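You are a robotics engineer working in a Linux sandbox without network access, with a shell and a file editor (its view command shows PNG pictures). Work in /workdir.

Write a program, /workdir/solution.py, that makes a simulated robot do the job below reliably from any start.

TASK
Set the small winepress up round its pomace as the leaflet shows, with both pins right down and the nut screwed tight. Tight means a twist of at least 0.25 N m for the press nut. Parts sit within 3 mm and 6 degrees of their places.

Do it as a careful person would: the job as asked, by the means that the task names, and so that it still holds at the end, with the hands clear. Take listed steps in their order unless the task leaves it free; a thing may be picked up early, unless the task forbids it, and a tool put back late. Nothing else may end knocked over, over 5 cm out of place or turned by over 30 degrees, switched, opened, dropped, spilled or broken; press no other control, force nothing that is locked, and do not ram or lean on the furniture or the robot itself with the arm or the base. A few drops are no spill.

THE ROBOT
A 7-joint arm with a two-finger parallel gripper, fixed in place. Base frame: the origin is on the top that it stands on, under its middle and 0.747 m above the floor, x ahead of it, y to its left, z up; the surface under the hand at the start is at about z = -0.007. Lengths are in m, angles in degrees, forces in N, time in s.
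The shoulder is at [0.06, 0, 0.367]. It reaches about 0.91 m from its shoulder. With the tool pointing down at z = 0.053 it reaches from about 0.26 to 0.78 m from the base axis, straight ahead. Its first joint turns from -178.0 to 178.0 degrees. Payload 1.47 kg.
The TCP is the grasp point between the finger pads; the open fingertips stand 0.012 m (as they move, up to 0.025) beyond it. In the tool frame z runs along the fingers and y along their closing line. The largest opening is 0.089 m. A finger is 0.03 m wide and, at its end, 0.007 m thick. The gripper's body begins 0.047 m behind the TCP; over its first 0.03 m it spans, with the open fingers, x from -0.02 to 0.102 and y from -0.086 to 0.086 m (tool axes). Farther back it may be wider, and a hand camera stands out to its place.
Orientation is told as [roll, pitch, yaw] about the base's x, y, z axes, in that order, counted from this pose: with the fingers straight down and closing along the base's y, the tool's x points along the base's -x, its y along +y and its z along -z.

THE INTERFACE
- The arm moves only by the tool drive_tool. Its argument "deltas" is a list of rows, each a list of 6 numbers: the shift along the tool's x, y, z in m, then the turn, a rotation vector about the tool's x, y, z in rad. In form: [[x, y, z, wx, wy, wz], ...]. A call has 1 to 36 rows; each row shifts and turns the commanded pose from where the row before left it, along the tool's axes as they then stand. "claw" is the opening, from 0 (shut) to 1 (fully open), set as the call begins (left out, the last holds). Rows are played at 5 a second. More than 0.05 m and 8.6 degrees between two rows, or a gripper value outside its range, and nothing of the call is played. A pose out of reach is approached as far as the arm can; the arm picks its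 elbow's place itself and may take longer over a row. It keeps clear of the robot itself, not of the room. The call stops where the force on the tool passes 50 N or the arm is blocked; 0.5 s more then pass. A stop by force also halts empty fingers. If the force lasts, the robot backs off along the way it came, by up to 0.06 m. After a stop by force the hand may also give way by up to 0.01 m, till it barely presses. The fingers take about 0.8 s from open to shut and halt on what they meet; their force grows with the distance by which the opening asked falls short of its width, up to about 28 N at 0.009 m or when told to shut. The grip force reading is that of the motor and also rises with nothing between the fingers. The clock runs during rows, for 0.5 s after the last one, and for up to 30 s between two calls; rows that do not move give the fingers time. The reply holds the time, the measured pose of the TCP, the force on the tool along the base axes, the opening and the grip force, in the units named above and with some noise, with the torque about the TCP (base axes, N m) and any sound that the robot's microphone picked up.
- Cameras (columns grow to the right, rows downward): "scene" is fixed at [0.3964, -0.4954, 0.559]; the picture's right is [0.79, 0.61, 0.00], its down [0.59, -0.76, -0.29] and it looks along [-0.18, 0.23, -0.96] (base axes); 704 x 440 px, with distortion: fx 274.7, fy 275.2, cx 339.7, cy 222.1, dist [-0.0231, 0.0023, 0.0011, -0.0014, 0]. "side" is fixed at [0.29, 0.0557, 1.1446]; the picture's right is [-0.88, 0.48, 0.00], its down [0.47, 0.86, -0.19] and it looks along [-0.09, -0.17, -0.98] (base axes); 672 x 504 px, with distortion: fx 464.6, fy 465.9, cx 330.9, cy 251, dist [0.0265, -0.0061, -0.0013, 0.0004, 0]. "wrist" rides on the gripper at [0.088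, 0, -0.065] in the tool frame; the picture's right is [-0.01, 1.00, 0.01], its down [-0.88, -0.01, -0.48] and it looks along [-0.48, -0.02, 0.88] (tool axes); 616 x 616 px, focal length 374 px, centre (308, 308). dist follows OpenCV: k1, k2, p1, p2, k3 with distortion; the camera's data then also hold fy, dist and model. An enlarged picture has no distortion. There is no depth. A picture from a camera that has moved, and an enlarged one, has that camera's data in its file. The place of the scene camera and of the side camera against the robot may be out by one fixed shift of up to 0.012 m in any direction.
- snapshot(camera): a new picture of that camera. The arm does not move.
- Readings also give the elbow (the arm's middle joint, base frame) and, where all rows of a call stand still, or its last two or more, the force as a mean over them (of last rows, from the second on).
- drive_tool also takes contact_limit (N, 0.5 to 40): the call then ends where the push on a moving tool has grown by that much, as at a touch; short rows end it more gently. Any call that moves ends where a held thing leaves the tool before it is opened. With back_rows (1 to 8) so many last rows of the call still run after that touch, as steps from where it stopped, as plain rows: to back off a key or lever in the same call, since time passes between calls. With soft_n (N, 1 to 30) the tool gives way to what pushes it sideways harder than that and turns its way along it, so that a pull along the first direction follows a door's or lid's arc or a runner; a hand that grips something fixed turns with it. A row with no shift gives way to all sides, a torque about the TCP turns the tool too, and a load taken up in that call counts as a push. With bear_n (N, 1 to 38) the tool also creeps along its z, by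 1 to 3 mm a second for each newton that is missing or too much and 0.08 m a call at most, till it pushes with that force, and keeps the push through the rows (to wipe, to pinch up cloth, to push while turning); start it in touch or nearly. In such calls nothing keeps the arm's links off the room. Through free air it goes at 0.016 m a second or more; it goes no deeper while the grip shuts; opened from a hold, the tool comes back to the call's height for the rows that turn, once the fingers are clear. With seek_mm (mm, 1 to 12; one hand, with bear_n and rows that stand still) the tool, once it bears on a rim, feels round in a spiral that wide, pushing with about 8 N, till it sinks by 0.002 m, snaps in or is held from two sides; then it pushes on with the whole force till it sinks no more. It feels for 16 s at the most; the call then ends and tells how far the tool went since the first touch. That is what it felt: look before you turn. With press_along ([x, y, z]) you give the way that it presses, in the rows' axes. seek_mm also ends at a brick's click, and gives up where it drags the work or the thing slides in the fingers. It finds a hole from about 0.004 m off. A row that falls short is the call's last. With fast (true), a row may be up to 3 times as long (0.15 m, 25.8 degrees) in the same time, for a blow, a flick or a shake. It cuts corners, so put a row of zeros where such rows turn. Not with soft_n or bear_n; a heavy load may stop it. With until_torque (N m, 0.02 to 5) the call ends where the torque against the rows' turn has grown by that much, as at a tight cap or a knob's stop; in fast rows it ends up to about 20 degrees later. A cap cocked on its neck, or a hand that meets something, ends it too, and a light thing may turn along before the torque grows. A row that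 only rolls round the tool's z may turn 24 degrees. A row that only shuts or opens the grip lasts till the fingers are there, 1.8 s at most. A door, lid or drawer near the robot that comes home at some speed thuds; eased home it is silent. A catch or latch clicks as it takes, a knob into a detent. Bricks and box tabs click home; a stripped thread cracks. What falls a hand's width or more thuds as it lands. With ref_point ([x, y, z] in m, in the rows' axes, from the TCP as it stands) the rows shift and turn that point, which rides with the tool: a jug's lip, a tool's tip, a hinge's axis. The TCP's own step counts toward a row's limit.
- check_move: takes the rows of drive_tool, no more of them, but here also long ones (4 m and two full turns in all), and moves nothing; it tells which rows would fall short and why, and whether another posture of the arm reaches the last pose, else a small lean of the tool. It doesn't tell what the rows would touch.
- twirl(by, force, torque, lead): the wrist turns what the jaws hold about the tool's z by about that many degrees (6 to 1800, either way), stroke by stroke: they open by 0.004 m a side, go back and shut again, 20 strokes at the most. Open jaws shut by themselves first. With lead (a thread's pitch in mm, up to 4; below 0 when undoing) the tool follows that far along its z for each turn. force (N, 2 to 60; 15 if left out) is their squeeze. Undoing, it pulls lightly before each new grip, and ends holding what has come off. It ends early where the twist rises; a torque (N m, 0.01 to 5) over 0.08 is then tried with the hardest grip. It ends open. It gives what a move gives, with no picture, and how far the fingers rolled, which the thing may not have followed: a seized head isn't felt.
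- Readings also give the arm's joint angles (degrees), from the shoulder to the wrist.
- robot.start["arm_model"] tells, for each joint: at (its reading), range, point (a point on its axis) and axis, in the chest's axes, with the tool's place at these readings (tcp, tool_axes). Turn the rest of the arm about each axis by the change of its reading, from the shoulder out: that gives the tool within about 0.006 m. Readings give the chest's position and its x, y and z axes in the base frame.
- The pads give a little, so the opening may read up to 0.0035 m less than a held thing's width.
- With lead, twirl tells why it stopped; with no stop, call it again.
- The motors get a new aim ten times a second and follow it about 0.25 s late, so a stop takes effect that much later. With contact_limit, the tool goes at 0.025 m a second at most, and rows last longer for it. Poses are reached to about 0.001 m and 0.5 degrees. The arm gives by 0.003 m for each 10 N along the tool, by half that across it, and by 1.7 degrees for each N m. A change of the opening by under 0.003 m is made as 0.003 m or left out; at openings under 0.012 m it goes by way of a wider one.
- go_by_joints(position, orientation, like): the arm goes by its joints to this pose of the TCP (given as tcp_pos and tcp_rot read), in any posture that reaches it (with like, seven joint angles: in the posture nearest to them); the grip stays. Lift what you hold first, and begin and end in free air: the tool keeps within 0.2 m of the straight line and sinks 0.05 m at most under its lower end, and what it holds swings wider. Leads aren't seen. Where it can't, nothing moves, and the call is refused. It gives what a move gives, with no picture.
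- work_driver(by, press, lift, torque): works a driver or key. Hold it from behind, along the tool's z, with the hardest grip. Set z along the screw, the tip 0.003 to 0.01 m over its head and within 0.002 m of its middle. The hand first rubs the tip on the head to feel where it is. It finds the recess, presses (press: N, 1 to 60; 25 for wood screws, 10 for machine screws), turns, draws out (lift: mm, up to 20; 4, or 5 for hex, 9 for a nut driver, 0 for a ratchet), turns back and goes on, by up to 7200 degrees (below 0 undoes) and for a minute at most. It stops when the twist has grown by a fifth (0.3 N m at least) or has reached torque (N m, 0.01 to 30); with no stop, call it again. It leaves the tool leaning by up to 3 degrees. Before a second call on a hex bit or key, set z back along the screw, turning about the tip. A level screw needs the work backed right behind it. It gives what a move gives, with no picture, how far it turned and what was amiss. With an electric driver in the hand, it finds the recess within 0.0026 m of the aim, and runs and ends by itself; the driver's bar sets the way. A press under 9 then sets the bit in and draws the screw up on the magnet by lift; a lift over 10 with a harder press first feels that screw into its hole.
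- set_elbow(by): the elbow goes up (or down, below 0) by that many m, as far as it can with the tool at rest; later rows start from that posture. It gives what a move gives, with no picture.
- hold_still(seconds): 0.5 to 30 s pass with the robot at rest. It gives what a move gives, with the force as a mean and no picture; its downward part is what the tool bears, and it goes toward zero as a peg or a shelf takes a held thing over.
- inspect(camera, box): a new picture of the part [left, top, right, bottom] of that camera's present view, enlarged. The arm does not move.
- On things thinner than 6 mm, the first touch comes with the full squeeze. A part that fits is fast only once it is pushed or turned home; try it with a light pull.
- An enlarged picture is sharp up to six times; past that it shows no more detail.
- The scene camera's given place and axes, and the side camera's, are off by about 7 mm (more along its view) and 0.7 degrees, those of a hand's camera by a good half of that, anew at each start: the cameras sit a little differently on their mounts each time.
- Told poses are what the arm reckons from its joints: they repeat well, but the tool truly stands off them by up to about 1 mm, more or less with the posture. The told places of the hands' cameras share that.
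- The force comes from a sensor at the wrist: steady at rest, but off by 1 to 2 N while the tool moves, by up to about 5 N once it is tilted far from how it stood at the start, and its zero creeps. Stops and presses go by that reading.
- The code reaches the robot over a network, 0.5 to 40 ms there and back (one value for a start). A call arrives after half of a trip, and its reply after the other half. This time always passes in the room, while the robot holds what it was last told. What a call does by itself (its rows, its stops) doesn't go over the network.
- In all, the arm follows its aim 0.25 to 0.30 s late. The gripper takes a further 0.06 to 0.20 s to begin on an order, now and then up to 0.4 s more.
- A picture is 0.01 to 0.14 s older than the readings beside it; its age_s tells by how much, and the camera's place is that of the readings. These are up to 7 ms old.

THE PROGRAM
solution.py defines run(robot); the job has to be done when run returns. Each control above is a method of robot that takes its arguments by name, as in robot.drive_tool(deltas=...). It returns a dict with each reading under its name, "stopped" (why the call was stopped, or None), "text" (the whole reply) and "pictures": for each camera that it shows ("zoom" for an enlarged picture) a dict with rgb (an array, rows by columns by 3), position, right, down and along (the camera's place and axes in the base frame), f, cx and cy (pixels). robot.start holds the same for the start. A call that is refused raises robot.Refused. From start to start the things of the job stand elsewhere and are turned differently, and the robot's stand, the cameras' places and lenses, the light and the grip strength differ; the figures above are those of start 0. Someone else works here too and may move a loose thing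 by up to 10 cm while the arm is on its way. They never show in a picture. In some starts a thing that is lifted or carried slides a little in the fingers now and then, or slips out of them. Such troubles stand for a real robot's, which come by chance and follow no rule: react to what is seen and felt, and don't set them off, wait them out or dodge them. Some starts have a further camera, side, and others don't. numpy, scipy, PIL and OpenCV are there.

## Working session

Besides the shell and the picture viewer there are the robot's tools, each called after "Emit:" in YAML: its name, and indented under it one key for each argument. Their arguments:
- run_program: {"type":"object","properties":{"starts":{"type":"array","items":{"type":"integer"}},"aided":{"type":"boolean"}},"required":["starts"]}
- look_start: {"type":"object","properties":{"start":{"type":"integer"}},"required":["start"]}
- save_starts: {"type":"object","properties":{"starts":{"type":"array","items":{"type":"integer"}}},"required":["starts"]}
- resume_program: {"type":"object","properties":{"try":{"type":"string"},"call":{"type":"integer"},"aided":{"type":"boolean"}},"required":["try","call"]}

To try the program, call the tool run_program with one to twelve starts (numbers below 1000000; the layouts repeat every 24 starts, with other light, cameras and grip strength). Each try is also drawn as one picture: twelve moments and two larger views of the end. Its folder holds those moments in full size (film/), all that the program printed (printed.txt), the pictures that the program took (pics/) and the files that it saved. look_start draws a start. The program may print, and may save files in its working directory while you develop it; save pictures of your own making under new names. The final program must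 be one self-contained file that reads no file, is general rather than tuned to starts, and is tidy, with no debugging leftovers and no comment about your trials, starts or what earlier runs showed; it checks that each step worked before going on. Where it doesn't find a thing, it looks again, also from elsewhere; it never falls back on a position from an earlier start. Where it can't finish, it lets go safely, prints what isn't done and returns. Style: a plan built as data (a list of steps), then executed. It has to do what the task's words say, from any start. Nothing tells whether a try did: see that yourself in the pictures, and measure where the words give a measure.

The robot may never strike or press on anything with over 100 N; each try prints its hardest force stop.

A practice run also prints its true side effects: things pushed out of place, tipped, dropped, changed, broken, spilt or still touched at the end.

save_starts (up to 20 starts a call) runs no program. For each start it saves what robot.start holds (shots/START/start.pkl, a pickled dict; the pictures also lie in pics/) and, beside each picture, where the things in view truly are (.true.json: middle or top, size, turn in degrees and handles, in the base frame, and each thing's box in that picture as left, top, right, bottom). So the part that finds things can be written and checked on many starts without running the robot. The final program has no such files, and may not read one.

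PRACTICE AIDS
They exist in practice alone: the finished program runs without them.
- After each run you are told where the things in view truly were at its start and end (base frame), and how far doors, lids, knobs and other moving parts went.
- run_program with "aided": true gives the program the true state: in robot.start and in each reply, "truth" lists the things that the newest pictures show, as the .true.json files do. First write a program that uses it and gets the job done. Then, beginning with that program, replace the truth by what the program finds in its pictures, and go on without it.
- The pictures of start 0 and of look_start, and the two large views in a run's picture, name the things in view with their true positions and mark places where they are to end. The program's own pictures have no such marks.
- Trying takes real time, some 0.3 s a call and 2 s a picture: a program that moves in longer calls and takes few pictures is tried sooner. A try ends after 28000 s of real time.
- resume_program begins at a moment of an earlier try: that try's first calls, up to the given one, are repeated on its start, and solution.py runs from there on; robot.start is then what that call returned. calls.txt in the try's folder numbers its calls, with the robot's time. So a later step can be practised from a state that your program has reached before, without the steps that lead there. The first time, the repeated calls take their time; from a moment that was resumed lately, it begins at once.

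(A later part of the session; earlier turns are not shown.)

```bash
cd /workdir && wc src/*.py && cat src/c_view.py
```

```text
   208    938   7680 src/a_geom.py
   291   1984  14027 src/b_models.py
   262   1673  13459 src/c_view.py
   288   1822  14578 src/d_find.py
   162    850   8026 src/e_arm.py
   291   1983  16404 src/f_plan.py
   552   2988  25926 src/g_job.py
  2054  12238 100100 total

# ---------------------------------------------------------------- pictures

def warped(image, warp, size):
    return cv2.warpPerspective(image, warp, tuple(size), flags=cv2.INTER_LINEAR | cv2.WARP_INVERSE_MAP)


def blurred(image, width):
    return cv2.GaussianBlur(image, (0, 0), width)


class View:
    """A picture of the hand camera, with the hand as it stood."""

    def __init__(self, picture, mount, tool, opening):
        self.rgb = np.ascontiguousarray(picture["rgb"], np.uint8)
        self.told = shift(*picture["position"])
        self.told[:3, :3] = Rotation.from_matrix(np.c_[picture["right"], picture["down"], picture["along"]]).as_matrix()
        self.pose = self.told @ mount
        self.focal = picture["f"]
        self.centre = np.array([picture["cx"], picture["cy"]]) - 0.5
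        self.size = np.array(self.rgb.shape[1::-1])
        self.tool, self.opening = tool, opening
        self.lab = cv2.cvtColor(blurred(self.rgb.astype(np.float32) / 255, 0.7), cv2.COLOR_RGB2Lab)

    @property
    def eye(self):
        return self.pose[:3, 3]

    def project(self, points):
        local = (points - self.eye) @ self.pose[:3, :3]
        return self.centre + self.focal * local[..., :2] / np.maximum(local[..., 2:], 1e-3)

    def covers(self, pixels, border=4):
        return ((pixels > border) & (pixels < self.size - 1 - border)).all(-1)

    def colours(self, pixels):
        grid = np.asarray(pixels, np.float32).reshape(len(pixels), -1, 2)
        found = cv2.remap(self.lab, grid, None, cv2.INTER_LINEAR, borderMode=cv2.BORDER_REPLICATE)
        return found.reshape(*pixels.shape[:-1], 3)

    def warp(self, corner, cell):
        """The map from cells of the level through the corner to pixels."""
        lens = np.array([[self.focal, 0, self.centre[0]], [0, self.focal, self.centre[1]], [0, 0, 1]])
        return lens @ self.pose[:3, :3].T @ np.c_[[cell, 0, 0], [0, cell, 0], corner - self.eye]

    def plan(self, image, corner, cell, size):
        """The image laid out on the level through the corner: columns run along x, rows along y."""
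        return warped(image, self.warp(corner, cell), size)

    def patch(self, solids, pose):
        """The pixels that these convex solids cover."""
        mask = np.zeros(self.lab.shape[:2], np.float32)
        for corners in solids:
            points = apply(pose, corners)
            if ((points - self.eye) @ self.pose[:3, 2]).min() > 0.01:
                cv2.fillConvexPoly(mask, cv2.convexHull(self.project(points).round().astype(np.int32)), 1.0)
        return mask

    @cached_property
    def clear(self):
        """The pixels that the hand leaves free."""
        hand = hand_solids(self.opening)[:FINGER_HULLS] + [box([-26, 26], [-52, 52], [-47, -70])]
        return 1 - cv2.dilate(self.patch([corners * MM for corners in hand], self.tool), np.ones((13, 13)))

    @cached_property
    def strokes(self):
        """For each of eight directions on the level, how well each pixel shows an edge that runs so."""
        dx, dy = (cv2.Sobel(self.lab, -1, *order, scale=1 / 8) for order in ((1, 0), (0, 1)))
        tensor = ((dx + 1j * dy) ** 2).sum(2)
        slope, strength = np.sqrt(tensor), np.sqrt(np.abs(tensor))
        columns, rows = np.meshgrid(*(np.arange(n) - c for n, c in zip(self.size, self.centre)))
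        normal = np.dstack([slope.real, slope.imag, -(slope.real * columns + slope.imag * rows) / self.focal])
        run = np.arctan2(normal @ self.pose[1, :3], normal @ self.pose[0, :3]).astype(np.float32) + np.pi / 2
        strength = self.clear * strength ** 2 / (strength ** 2 + 6)
        return [strength * np.maximum(np.cos(2 * run - k * np.pi / 4), 0) ** 3 for k in range(8)]

    def shows(self, shape, pose, local, others):
        """Which of these points of a shape are in the picture and hidden by nothing."""
        points = apply(pose, local)
        seen = self.covers(self.project(points))
        seen[seen] = ~hidden(shape.hulls, local[seen], apply(inverse(pose), self.eye))
        sight = apply(pose, shape.middle) - self.eye
        screens = [(hand_hulls(self.opening)[:FINGER_HULLS + 1], self.tool)]
        for other, place in others:
            towards = apply(place, other.middle) - self.eye
            share = np.clip(towards @ sight / (sight @ sight), 0, 1)
            if norm(towards - share * sight) < other.radius + share * shape.radius:
                screens.append((other.hulls, place))
        for hulls, place in screens:
            back = inverse(place)
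            seen[seen] = ~hidden(hulls, apply(back, points[seen]), apply(back, self.eye), 0.5 * MM)
        return seen

    def edges(self, shape, pose, others=()):
        """Indices of the shape's edge samples that can be seen."""
        facing = np.flatnonzero(shape.outline(apply(inverse(pose), self.eye))[0])
        return facing[self.shows(shape, pose, shape.points[facing], others)]

    def share(self, shape, pose, others):
        """How much of a shape is in sight."""
        facing = (unit(apply(inverse(pose), self.eye) - shape.spots) * shape.normals).sum(1) > 0.4
        spots = shape.spots[facing][::3]
        spots = spots[~hidden(shape.hulls, spots, apply(inverse(pose), self.eye))]
        return self.shows(shape, pose, spots, others).sum() / max(len(spots), 1)

    def probe(self, shape, pose, index, reach):
        """Edge samples as pixels, with their normals, their weights and the contrast across each.

        The normals of near samples are longer than a pixel, as if these were seen from farther off.
        """
        points = apply(pose, shape.points[index])
        pixels, scale = self.project(points), np.maximum(0.16 / ((points - self.eye) @ self.pose[:3, 2:3]), 1)
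        run = self.project(points + shape.tangents[index] @ pose[:3, :3].T * shape.lengths[index, None]) - pixels
        along = unit(run) * scale
        across = along[:, ::-1] * [1, -1]
        line = pixels[:, None] + np.arange(-reach - 1, reach + 1.25, 0.5)[:, None] * across[:, None]
        before, on, after = (self.colours(line + k * along[:, None]) for k in (-1.5, 0, 1.5))
        profile = (before + on + after) / 3
        contrast = norm(profile[:, 2:] - profile[:, :-2]) - norm(after - before)[:, 1:-1] / 3
        return pixels, across, np.minimum(norm(run / scale) / 4, 1.5), np.maximum(contrast, 0)

    def match(self, shape, pose, index, reach):
        """For edge samples: the pixel of the likeliest edge near each, a gauge across it and its weight."""
        pixels, across, weights, contrast = self.probe(shape, pose, index, reach)
        offsets = np.arange(-reach, reach + 0.25, 0.5)
        low, mid, high = contrast[:, :-2], contrast[:, 1:-1], contrast[:, 2:]
        merit = np.where((mid >= low) & (mid > high) & (mid > 0.8), mid / (mid + 5), 0)
        pick = np.arange(len(index)), (merit * np.exp(-0.7 * (offsets / reach) ** 2)).argmax(1)
        fine = 0.25 * (high - low)[pick] / np.maximum((2 * mid - low - high)[pick], 1e-6)
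        found = offsets[pick[1]] + np.clip(fine, -0.25, 0.25)
        return pixels + found[:, None] * across, across / norm(across)[:, None] ** 2, weights * merit[pick]


def align(shape, place, size, views, others, reaches):
    """The state at which the poses place(state, view) lay the shape's edges on those of the pictures.

    The state is counted in units of its likely error, so what the pictures leave open stays at zero.
    """
    state = np.zeros(size)
    for count, reach in enumerate(reaches):
        if count % 2 == 0:
            seen = [(view, view.edges(shape, place(state, view), others)) for view in views]
        slopes, misses, weights = [], [], []
        for view, index in seen:
            if len(index) < 8:
                continue
            found, across, weight = view.match(shape, place(state, view), index, reach)
            here, *nudged = (view.project(apply(place(state + nudge, view), shape.points[index]))
                             for nudge in [0, *0.01 * np.eye(size)])
            slopes.append(((np.array(nudged) - here) * across).sum(2).T / 0.01)
            misses.append(((found - here) * across).sum(1))
            weights.append(weight)
        if not slopes:
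            break
        slope, miss, weight = np.vstack(slopes), np.concatenate(misses), np.concatenate(weights)
        step = np.zeros(size)
        for width in (1.0, 0.6, 0.4, 0.3, 0.3):
            trust = 0.5 * weight / (1 + ((miss - slope @ step) / (width * reach)) ** 2)
            step = np.linalg.solve((slope.T * trust) @ slope + np.eye(size), (slope.T * trust) @ miss - state)
        state += step
    return state


def twist_scale(freedom):
    return np.r_[np.array(freedom[:3]) * MM, np.radians(freedom[3:])]


def fit(shape, pose, views, freedom, others=(), reaches=(8, 5, 3, 2, 1.5), frame=None):
    """Moves a pose till the shape's edges lie on those of the pictures.

    freedom gives the likely error of the pose (3 x mm, 3 x degrees) in the frame's axes;
    without a frame these are the robot's axes, put at the shape's middle.
    """
    frame = shift(*apply(pose, shape.middle)) if frame is None else frame
    local, scale = inverse(frame) @ pose, twist_scale(freedom)

    def place(state, view=None):
        return frame @ from_twist(state * scale) @ local

    return place(align(shape, place, 6, views, others, reaches))


def calibrate(shape, pose, views):
    """The pose of an upright shape seen from all round, and how the camera sits off its told place."""
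    scale = np.r_[twist_scale((8, 8, 8, 0.03, 0.03, 4)), twist_scale((4, 4, 4, 0.6, 0.6, 0.6))]

    def place(state, view):
        pose_error, mount = map(from_twist, np.split(state * scale, 2))
        return view.pose @ inverse(view.told @ mount) @ pose @ pose_error

    errors = align(shape, place, 12, views, (), (14, 10, 8, 6, 4, 3, 2, 1.5)) * scale
    return pose @ from_twist(errors[:6]), from_twist(errors[6:])


def support(shape, pose, views, others=()):
    """The share of the shape's visible edges that the pictures show."""
    met = total = 0.0
    for view in views:
        index = view.edges(shape, pose, others)
        if len(index) < 8:
            continue
        slack = np.clip(round(1.2 * MM * view.focal / norm(apply(pose, shape.middle) - view.eye)) / 2, 1, 3)
        _, _, weights, contrast = view.probe(shape, pose, index, slack)
        low, mid, high = contrast[:, :-2], contrast[:, 1:-1], contrast[:, 2:]
        peak = np.where((mid >= low) & (mid > high), mid, 0).max(1)
        weights = weights * np.where(shape.outline(apply(inverse(pose), view.eye))[1][index], 1.0, 0.5)
        met += weights @ np.clip((peak - 0.7) / 2.3, 0, 1)
        total += weights.sum()
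    return met / (total + 2)


def pinpoint(pose, view, pinch):
    """The pose of a pin that may have swung about the pinch, from an enlarged picture of its point."""
    best, most, play = pose, 0.7, (0.01, 0.3, 0.01, 0.5, 0.5, 0.5)
    for angle in np.arange(-7, 7.1, 0.5):
        frame = pinch @ turn("y", angle)
        guess = fit(pin_end(14), frame @ inverse(pinch) @ pose, [view], play, (), (7, 4, 2), frame)
        merit = np.mean([support(pin_end(length), guess, [view]) for length in (14, 40)]) - 0.008 * abs(angle)
        if merit > most:
            best, most = guess, merit
    return best


# For each paint: the range of its hue, the range of its strength and its least lightness.
PAINTS = {"red": (5, 52, 0.45, 9, 0), "wood": (35, 125, 0.08, 0.9, 0), "brass": (40, 115, 0.36, 9, 0),
          "grey": (-180, 180, 0, 0.3, 0), "paper": (-180, 180, 0, 0.25, 52)}


def paintwork(shape, pose, views, others=()):
    """The share of the shape's visible faces that have the hue, the strength and the lightness of their paint."""
    right = []
    for view in views:
        facing = (unit(apply(inverse(pose), view.eye) - shape.spots) * shape.normals).sum(1) > 0.4
        index = np.flatnonzero(facing & np.isin(shape.paints, list(PAINTS)))[::3]
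        index = index[view.shows(shape, pose, shape.spots[index], others)]
        if len(index):
            light, *tint = view.colours(view.project(apply(pose, shape.spots[index]))).T
            first, last, weak, strong, dark = np.array([PAINTS[paint] for paint in shape.paints[index]]).T
            hue, strength = bearing(tint), np.hypot(*tint) / (light + 16)
            right += list((hue >= first) & (hue <= last) & (strength >= weak) & (strength <= strong) & (light >= dark))
    return np.mean(right or 1)


def likeness(shape, pose, views, others=()):
    """How well the pictures bear a shape out."""
    return support(shape, pose, views, others) * min(1.0, 0.45 + paintwork(shape, pose, views, others))


def on_table(view, others, table):
    """The pixels that show the table top: there the grain agrees with that of another picture."""
    def grain(light, clear):
        light = np.log(light + 16)
        band = (blurred(light, 0.8) - blurred(light, 2.5)) * cv2.erode(clear, np.ones((7, 7)))
        return band / np.sqrt(blurred(band ** 2, 3) + 1e-6)

    own, agreement = grain(view.lab[..., 0], view.clear), 0
    for other in others:
        warp = other.warp([0, 0, table], 1) @ np.linalg.inv(view.warp([0, 0, table], 1))
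        theirs = grain(warped(other.lab[..., 0], warp, view.size), warped(other.clear, warp, view.size))
        agreement = np.maximum(agreement, blurred(own * theirs, 9))
    return (agreement > 0.33).astype(np.float32)
```

```bash
cd /workdir && cat src/d_find.py
```

```text
# ---------------------------------------------------------------- finding things

class Search:
    """Matches the level edges of shapes against pictures, over a patch of the table."""

    def __init__(self, views, low, high, table, cell):
        self.views, self.cell = views, cell
        self.corner = np.r_[low, table]
        self.size = np.ceil((np.array(high) - low) / cell).astype(int)
        self.layers = {}

    def layer(self, height):
        """The pictures' edges laid out on one level, by direction."""
        if height not in self.layers:
            corner, total, seen = self.corner + [0, 0, height], 0, 0
            for view in self.views:
                width = 1 + 2 * round(0.75 * self.cell * view.focal / max(view.eye[2] - corner[2], 0.1))
                spread = [cv2.dilate(image, np.ones((width, width))) for image in view.strokes]
                total = total + np.array([view.plan(image, corner, self.cell, self.size) for image in spread])
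                seen = seen + view.plan(view.clear, corner, self.cell, self.size)
            self.layers[height] = (total / (seen + 0.15) * 255).astype(np.uint8)
        return self.layers[height]

    def likely(self, shape, rest, symmetry, count):
        """The likeliest poses, with their scores, of a shape that lies over the table in the given way."""
        points, tangents = apply(rest, shape.points), shape.tangents @ rest[:3, :3].T
        above = apply(inverse(rest), apply(rest, shape.middle) + [0, 0, 10])
        upper = np.maximum(shape.left @ rest[2, :3], shape.right @ rest[2, :3]) > 0.1
        index = np.flatnonzero(shape.outline(above)[0] & upper & (np.abs(tangents[:, 2]) < 0.7))
        index = index[~hidden(shape.hulls, shape.points[index], above)]
        index = index[thinned(points[index], max(2 * self.cell, shape.lengths[index].sum() / 50))]
        layers = [self.layer(round(z / 0.005) * 0.005) for z in points[index, 2]]
        border = int(norm(points[:, :2]).max() / self.cell) + 2
        columns, rows = self.size - 2 * border
        best, yaws = np.zeros((rows, columns), np.uint16), np.zeros((rows, columns))
        turns = max(1, round(np.radians(symmetry) * shape.radius / (2.5 * self.cell)))
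        for yaw in np.arange(turns) * symmetry / turns:
            cells = (apply(turn("z", yaw), points[index]) / self.cell).round().astype(int) + border
            runs = ((bearing(tangents[index].T) + yaw) / 22.5).round().astype(int) % 8
            score = np.zeros_like(best)
            for layer, (x, y, _), run in zip(layers, cells, runs):
                score += layer[run, y:y + rows, x:x + columns]
            yaws[score > best] = yaw
            best = np.maximum(best, score)
        best, poses = blurred(best.astype(np.float32), 0.8), []
        for _ in range(count):
            _, score, _, (x, y) = cv2.minMaxLoc(best)
            cv2.circle(best, (x, y), round(0.4 * shape.radius / self.cell), 0.0, -1)
            place = self.corner + np.array([x + border, y + border, 0]) * self.cell
            poses.append((score / (len(index) + 8), shift(*place) @ turn("z", yaws[y, x]) @ rest))
        return poses

    def best(self, kind, tilts, count, height=0.0):
        """The likeliest poses of a thing at one of these tilts, whose lowest point is at this height."""
        rests = [shift(z=height) @ kind.shape.laid(tilt) for tilt in tilts]
        found = []
        for rest in rests:
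            symmetry = kind.symmetry if abs(rest[2, 2]) > 0.99 else 360
            found += self.likely(kind.shape, rest, symmetry, max(2, count // len(rests)))
        return [pose for _, pose in sorted(found, key=lambda find: -find[0])[:count]]


@dataclass(eq=False)
class Thing:
    """A thing in the room. It moves with its holder: the arm, another thing or none.

    seat is the place in the press in which it has been seen to sit; nudges counts how often it was set right there.
    """
    kind: Kind
    local: np.ndarray
    holder: object = None
    seat: object = None
    nudges: int = 0

    @property
    def shape(self):
        return self.kind.shape

    @property
    def middle(self):
        return apply(self.pose, self.shape.middle)

    @property
    def pose(self):
        return self.local if self.holder is None else self.holder.pose @ self.local

    @pose.setter
    def pose(self, pose):
        self.local = pose if self.holder is None else inverse(self.holder.pose) @ pose

    @property
    def freedom(self):
        """How far the thing may be off where it was last seen or set down."""
        if self.kind is PIN and tilt_of(self.pose) < 10:
            return (1.1, 1.1, 1.0, 0.5, 0.5, 0.1) if self.holder else (3, 3, 0.5, 2, 2, 0.1)
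        return (2, 2, 0.7, 0.7, 0.7, 2) if self.holder else STANDING

    @property
    def clarity(self):
        """A pin is plain to see in the fingers; in its place it shows little but its head, which mirrors the room."""
        if self.kind is PIN and isinstance(self.holder, Arm):
            return 0.92
        return self.kind.clarity * (0.75 if self.kind is PIN and self.seat is not None else 1)

    def give_to(self, holder):
        pose, self.holder = self.pose, holder
        self.pose = pose


REACH_LOW, REACH_HIGH = np.array([-0.3, -1.0]), np.array([1.0, 1.0])
TALLEST = 0.32
# How well pictures bear a pose out: enough to keep it, to accept a new one, to look no further.
THERE, FOUND, SURE = 0.6, 0.7, 0.92
# The likely errors (3 x mm, 3 x degrees) of a thing that stands, lies anyhow, is held fast, has moved in the fingers.
STANDING, FREE = (4, 4, 0.3, 0.1, 0.1, 3), (4, 4, 4, 6, 6, 6)
PINCHED, LOOSE = (2, 0.3, 2, 0.8, 4, 3), (3, 0.9, 4, 4, 8, 5)
# How a thing may have swung or slid between the pads.
SLIPS = np.array([turn("y", angle) for angle in range(-35, 36, 7)]
                 + [shift(x, 0, z) @ turn("y", angle) for far, angle in ((8, 0), (16, 0), (6, -14), (6, 14))
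                    for x, z, _ in arc(far, 0, sides=2 + far // 2)[1:] * MM])


class Scene:
    """What is known of the table: its height, the things on it, and the space that may hold others."""

    def __init__(self):
        self.table = -0.005
        self.things = []
        self.lost = [Thing(kind, shift(0.4)) for kind in KINDS for _ in range(kind.count)]
        self.stand = stand_shape()
        self.unknown = cKDTree(np.empty((0, 3)))

    def all_of(self, kind):
        return [thing for thing in self.things if thing.kind is kind]

    def besides(self, *left_out):
        return [(self.stand, np.eye(4))] + [(thing.shape, thing.pose) for thing in self.things if thing not in left_out]

    def cloud(self, *left_out):
        return np.vstack([apply(pose, shape.cloud) for shape, pose in self.besides(*left_out)])

    def lose(self, thing):
        thing.give_to(None)
        thing.seat = None
        self.things.remove(thing)
        self.lost = sorted([*self.lost, thing], key=lambda thing: KINDS.index(thing.kind))

    def regain(self, thing):
        self.lost.remove(thing)
        self.things = sorted([*self.things, thing], key=lambda thing: KINDS.index(thing.kind))

    def measure(self, thing, views, freedom, frame=None, reaches=(10, 7, 5, 3, 2, 1.5), least=THERE):
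        """Brings a thing's pose up to date; False if the pictures do not show it about there."""
        others, best, most = self.besides(thing), None, least
        frame = shift(*thing.middle) if frame is None else frame
        scale = twist_scale(freedom)
        nudges = 2 * np.diag(scale)[np.array(freedom) > 1]
        for nudge in [np.zeros(6), *nudges, *-nudges]:
            start = frame @ from_twist(nudge)
            pose = fit(thing.shape, start @ inverse(frame) @ thing.pose, views, freedom, others, reaches, start)
            change = norm(to_twist(inverse(frame) @ pose @ inverse(thing.pose) @ frame) / scale)
            merit = likeness(thing.shape, pose, views, others) / thing.clarity - 0.007 * min(change ** 2, 12)
            if merit > most:
                best, most = pose, merit
            if most > SURE and len(views) > 1:
                break
        if best is not None:
            thing.pose = best
        return best is not None

    def track(self, thing, view, pinch):
        """Brings up to date how a held thing has slid or swung about the pinch; False if it is not to be seen."""
        others, local = self.besides(thing), inverse(pinch) @ thing.pose

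        def slip(pose):
            return apart(pose @ inverse(local), pinch)

        def merit(pose):
            distance, angle = slip(pose)
            return likeness(thing.shape, pose, [view], others) / thing.clarity - min(20 * distance, 0.12) - angle / 500

        self.measure(thing, [view], PINCHED, pinch)
        if merit(thing.pose) < SURE or np.greater(slip(thing.pose), (2.5 * MM, 3)).any():
            poses = [fit(thing.shape, frame @ local, [view], LOOSE, others, (14, 10, 7, 5, 3, 2, 1.5), frame)
                     for frame in [thing.pose @ inverse(local), *pinch @ SLIPS]]
            thing.pose = max(thing.pose, *poses, key=lambda pose: max(merit(pose), THERE))
        return merit(thing.pose) > THERE

    def pin_holes(self):
        """The poses of a pin in the free holes of the pin block."""
        holes = [block.pose @ shift(x, 0, 0.005) for block in self.all_of(PIN_BLOCK) for x in (-0.025, 0.025)]
        return [hole for hole in holes if all(apart(hole, pin.pose)[0] > 0.01 for pin in self.all_of(PIN))]

    def guesses(self, thing, search, close):
        """Lists of poses that a lost thing may have, the likelier lists first."""
        kind = thing.kind
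        yield [base.pose @ seat for base in self.all_of(BASE) for seat in SEATS.get(kind, [])]
        if kind is PIN:
            yield self.pin_holes()
        elif kind is LEAFLET:
            yield [pose @ shift(x) for pose in search.best(kind, kind.rests, 12) for x in np.linspace(-0.06, 0.06, 11)]
        else:
            yield search.best(kind, kind.rests[:1], 30)
        if kind.tumbles:
            yield search.best(kind, kind.rests[1:], 30)
        if kind.tumbles and close:
            yield [shift(z=-fall) @ thing.pose for fall in np.arange(0, thing.pose[2, 3] - self.table, 0.008)]
            for height in (0.0, 0.045, 0.125, 0.02, 0.155, 0.07, 0.1, 0.18):
                yield search.best(kind, kind.slants, 16, height)

    def settle(self, kind, pose, views, close):
        """Fits a guess to the pictures, as lying flat on the table or else on a thing; None if it does neither."""
        shape, others = kind.shape, self.besides()
        if close:
            pose = fit(shape, pose, views, FREE, others, (8, 6, 4, 3, 2, 1.5))
            ups = np.array([(rest @ spin)[2, :3] for rest in kind.rests for spin in kind.turns]) @ pose[:3, :3].T
            up, middle = ups[ups[:, 2].argmax()], apply(pose, shape.middle)
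            flat = shift(*middle[:2], self.table) @ shape.laid(from_twist([0, 0, 0, up[1], -up[0], 0]) @ pose)
            if up[2] < 0.998 or norm(apply(flat, shape.middle) - middle) > 2.5 * MM:
                return pose if self.gaps(apply(pose, shape.cloud)).min() < 5 * MM else None
            pose = flat
        return fit(shape, pose, views, STANDING, others, (6, 4, 3, 2))

    def gaps(self, points, *left_out):
        """How far each point lies outside the known things."""
        return np.min([shape.distance(apply(inverse(pose), points)) for shape, pose in self.besides(*left_out)], axis=0)

    def under_stand(self, points):
        return self.stand.distance(points * [1, 1, 0] + [0, 0, 0.09]).min() < 0.008

    def roofed(self, thing):
        """Whether something keeps a thing from being lifted."""
        body = apply(thing.pose, thing.shape.cloud)
        if self.under_stand(body):
            return True
        for shape, pose in self.besides(thing):
            inside = [(shape.distance(apply(inverse(pose), body + [0, 0, rise])) < -2 * MM).sum()
                      for rise in np.arange(0, 0.06, 0.004)]
            if max(inside) > 3 and not inside[0]:
                return True
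        return False

    def has_room(self, shape, pose):
        """Whether a shape that lies so is over the table and inside of no thing."""
        body = apply(pose, shape.cloud)
        return (self.gaps(body) < 0).mean() < 0.3 and body[:, 2].min() > self.table - 5 * MM

    def find(self, thing, search, close):
        """Looks for a lost thing in pictures from afar, or in close ones, which show it at any slant too."""
        others, best, most = self.besides(), thing.pose, 0.0
        for guesses in self.guesses(thing, search, close):
            for pose in guesses:
                body = apply(pose, thing.shape.coarse)
                views = [view for view in search.views if view.covers(view.project(body)).mean() > 0.4]
                if len(views) <= close or paintwork(thing.shape, pose, views, others) < 0.3:
                    continue
                pose = self.settle(thing.kind, pose, views, close)
                merit = 0 if pose is None else likeness(thing.shape, pose, views, others) / thing.kind.clarity
                if merit > most and self.has_room(thing.shape, pose):
                    best, most = pose, merit
                if most > 1:
                    break
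            if most > (SURE if close else FOUND):
                break
        if most > FOUND or not close:
            thing.pose = best
        if most > FOUND:
            self.regain(thing)

    def carve(self, views):
        """Keeps as unknown the space through which no picture shows the table or a known thing."""
        cell, masks, points = 0.02, [], []
        size = ((REACH_HIGH - REACH_LOW) / cell).astype(int)
        for view in views:
            low, tall = (view.patch([apply(thing.pose, thing.shape.cloud) for thing in things], np.eye(4))
                         for things in (self.things, self.all_of(LEAFLET)))
            known = view.clear * (low - tall)
            mask = np.maximum(on_table(view, [other for other in views if other is not view], self.table), known)
            masks.append(blurred(mask, 10))
        free = False
        for z in self.table + np.arange(cell, TALLEST, cell):
            for view, mask in zip(views, masks):
                free |= view.plan(mask, np.r_[REACH_LOW, z], cell, size) > 0.7
            points += [np.r_[REACH_LOW + index * cell, z] for index in np.argwhere(~free.T)]
        points = np.array(points)
        self.unknown = cKDTree(points[cKDTree(self.stand.cloud[:, :2]).query(points[:, :2])[0] > 0.09])
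```

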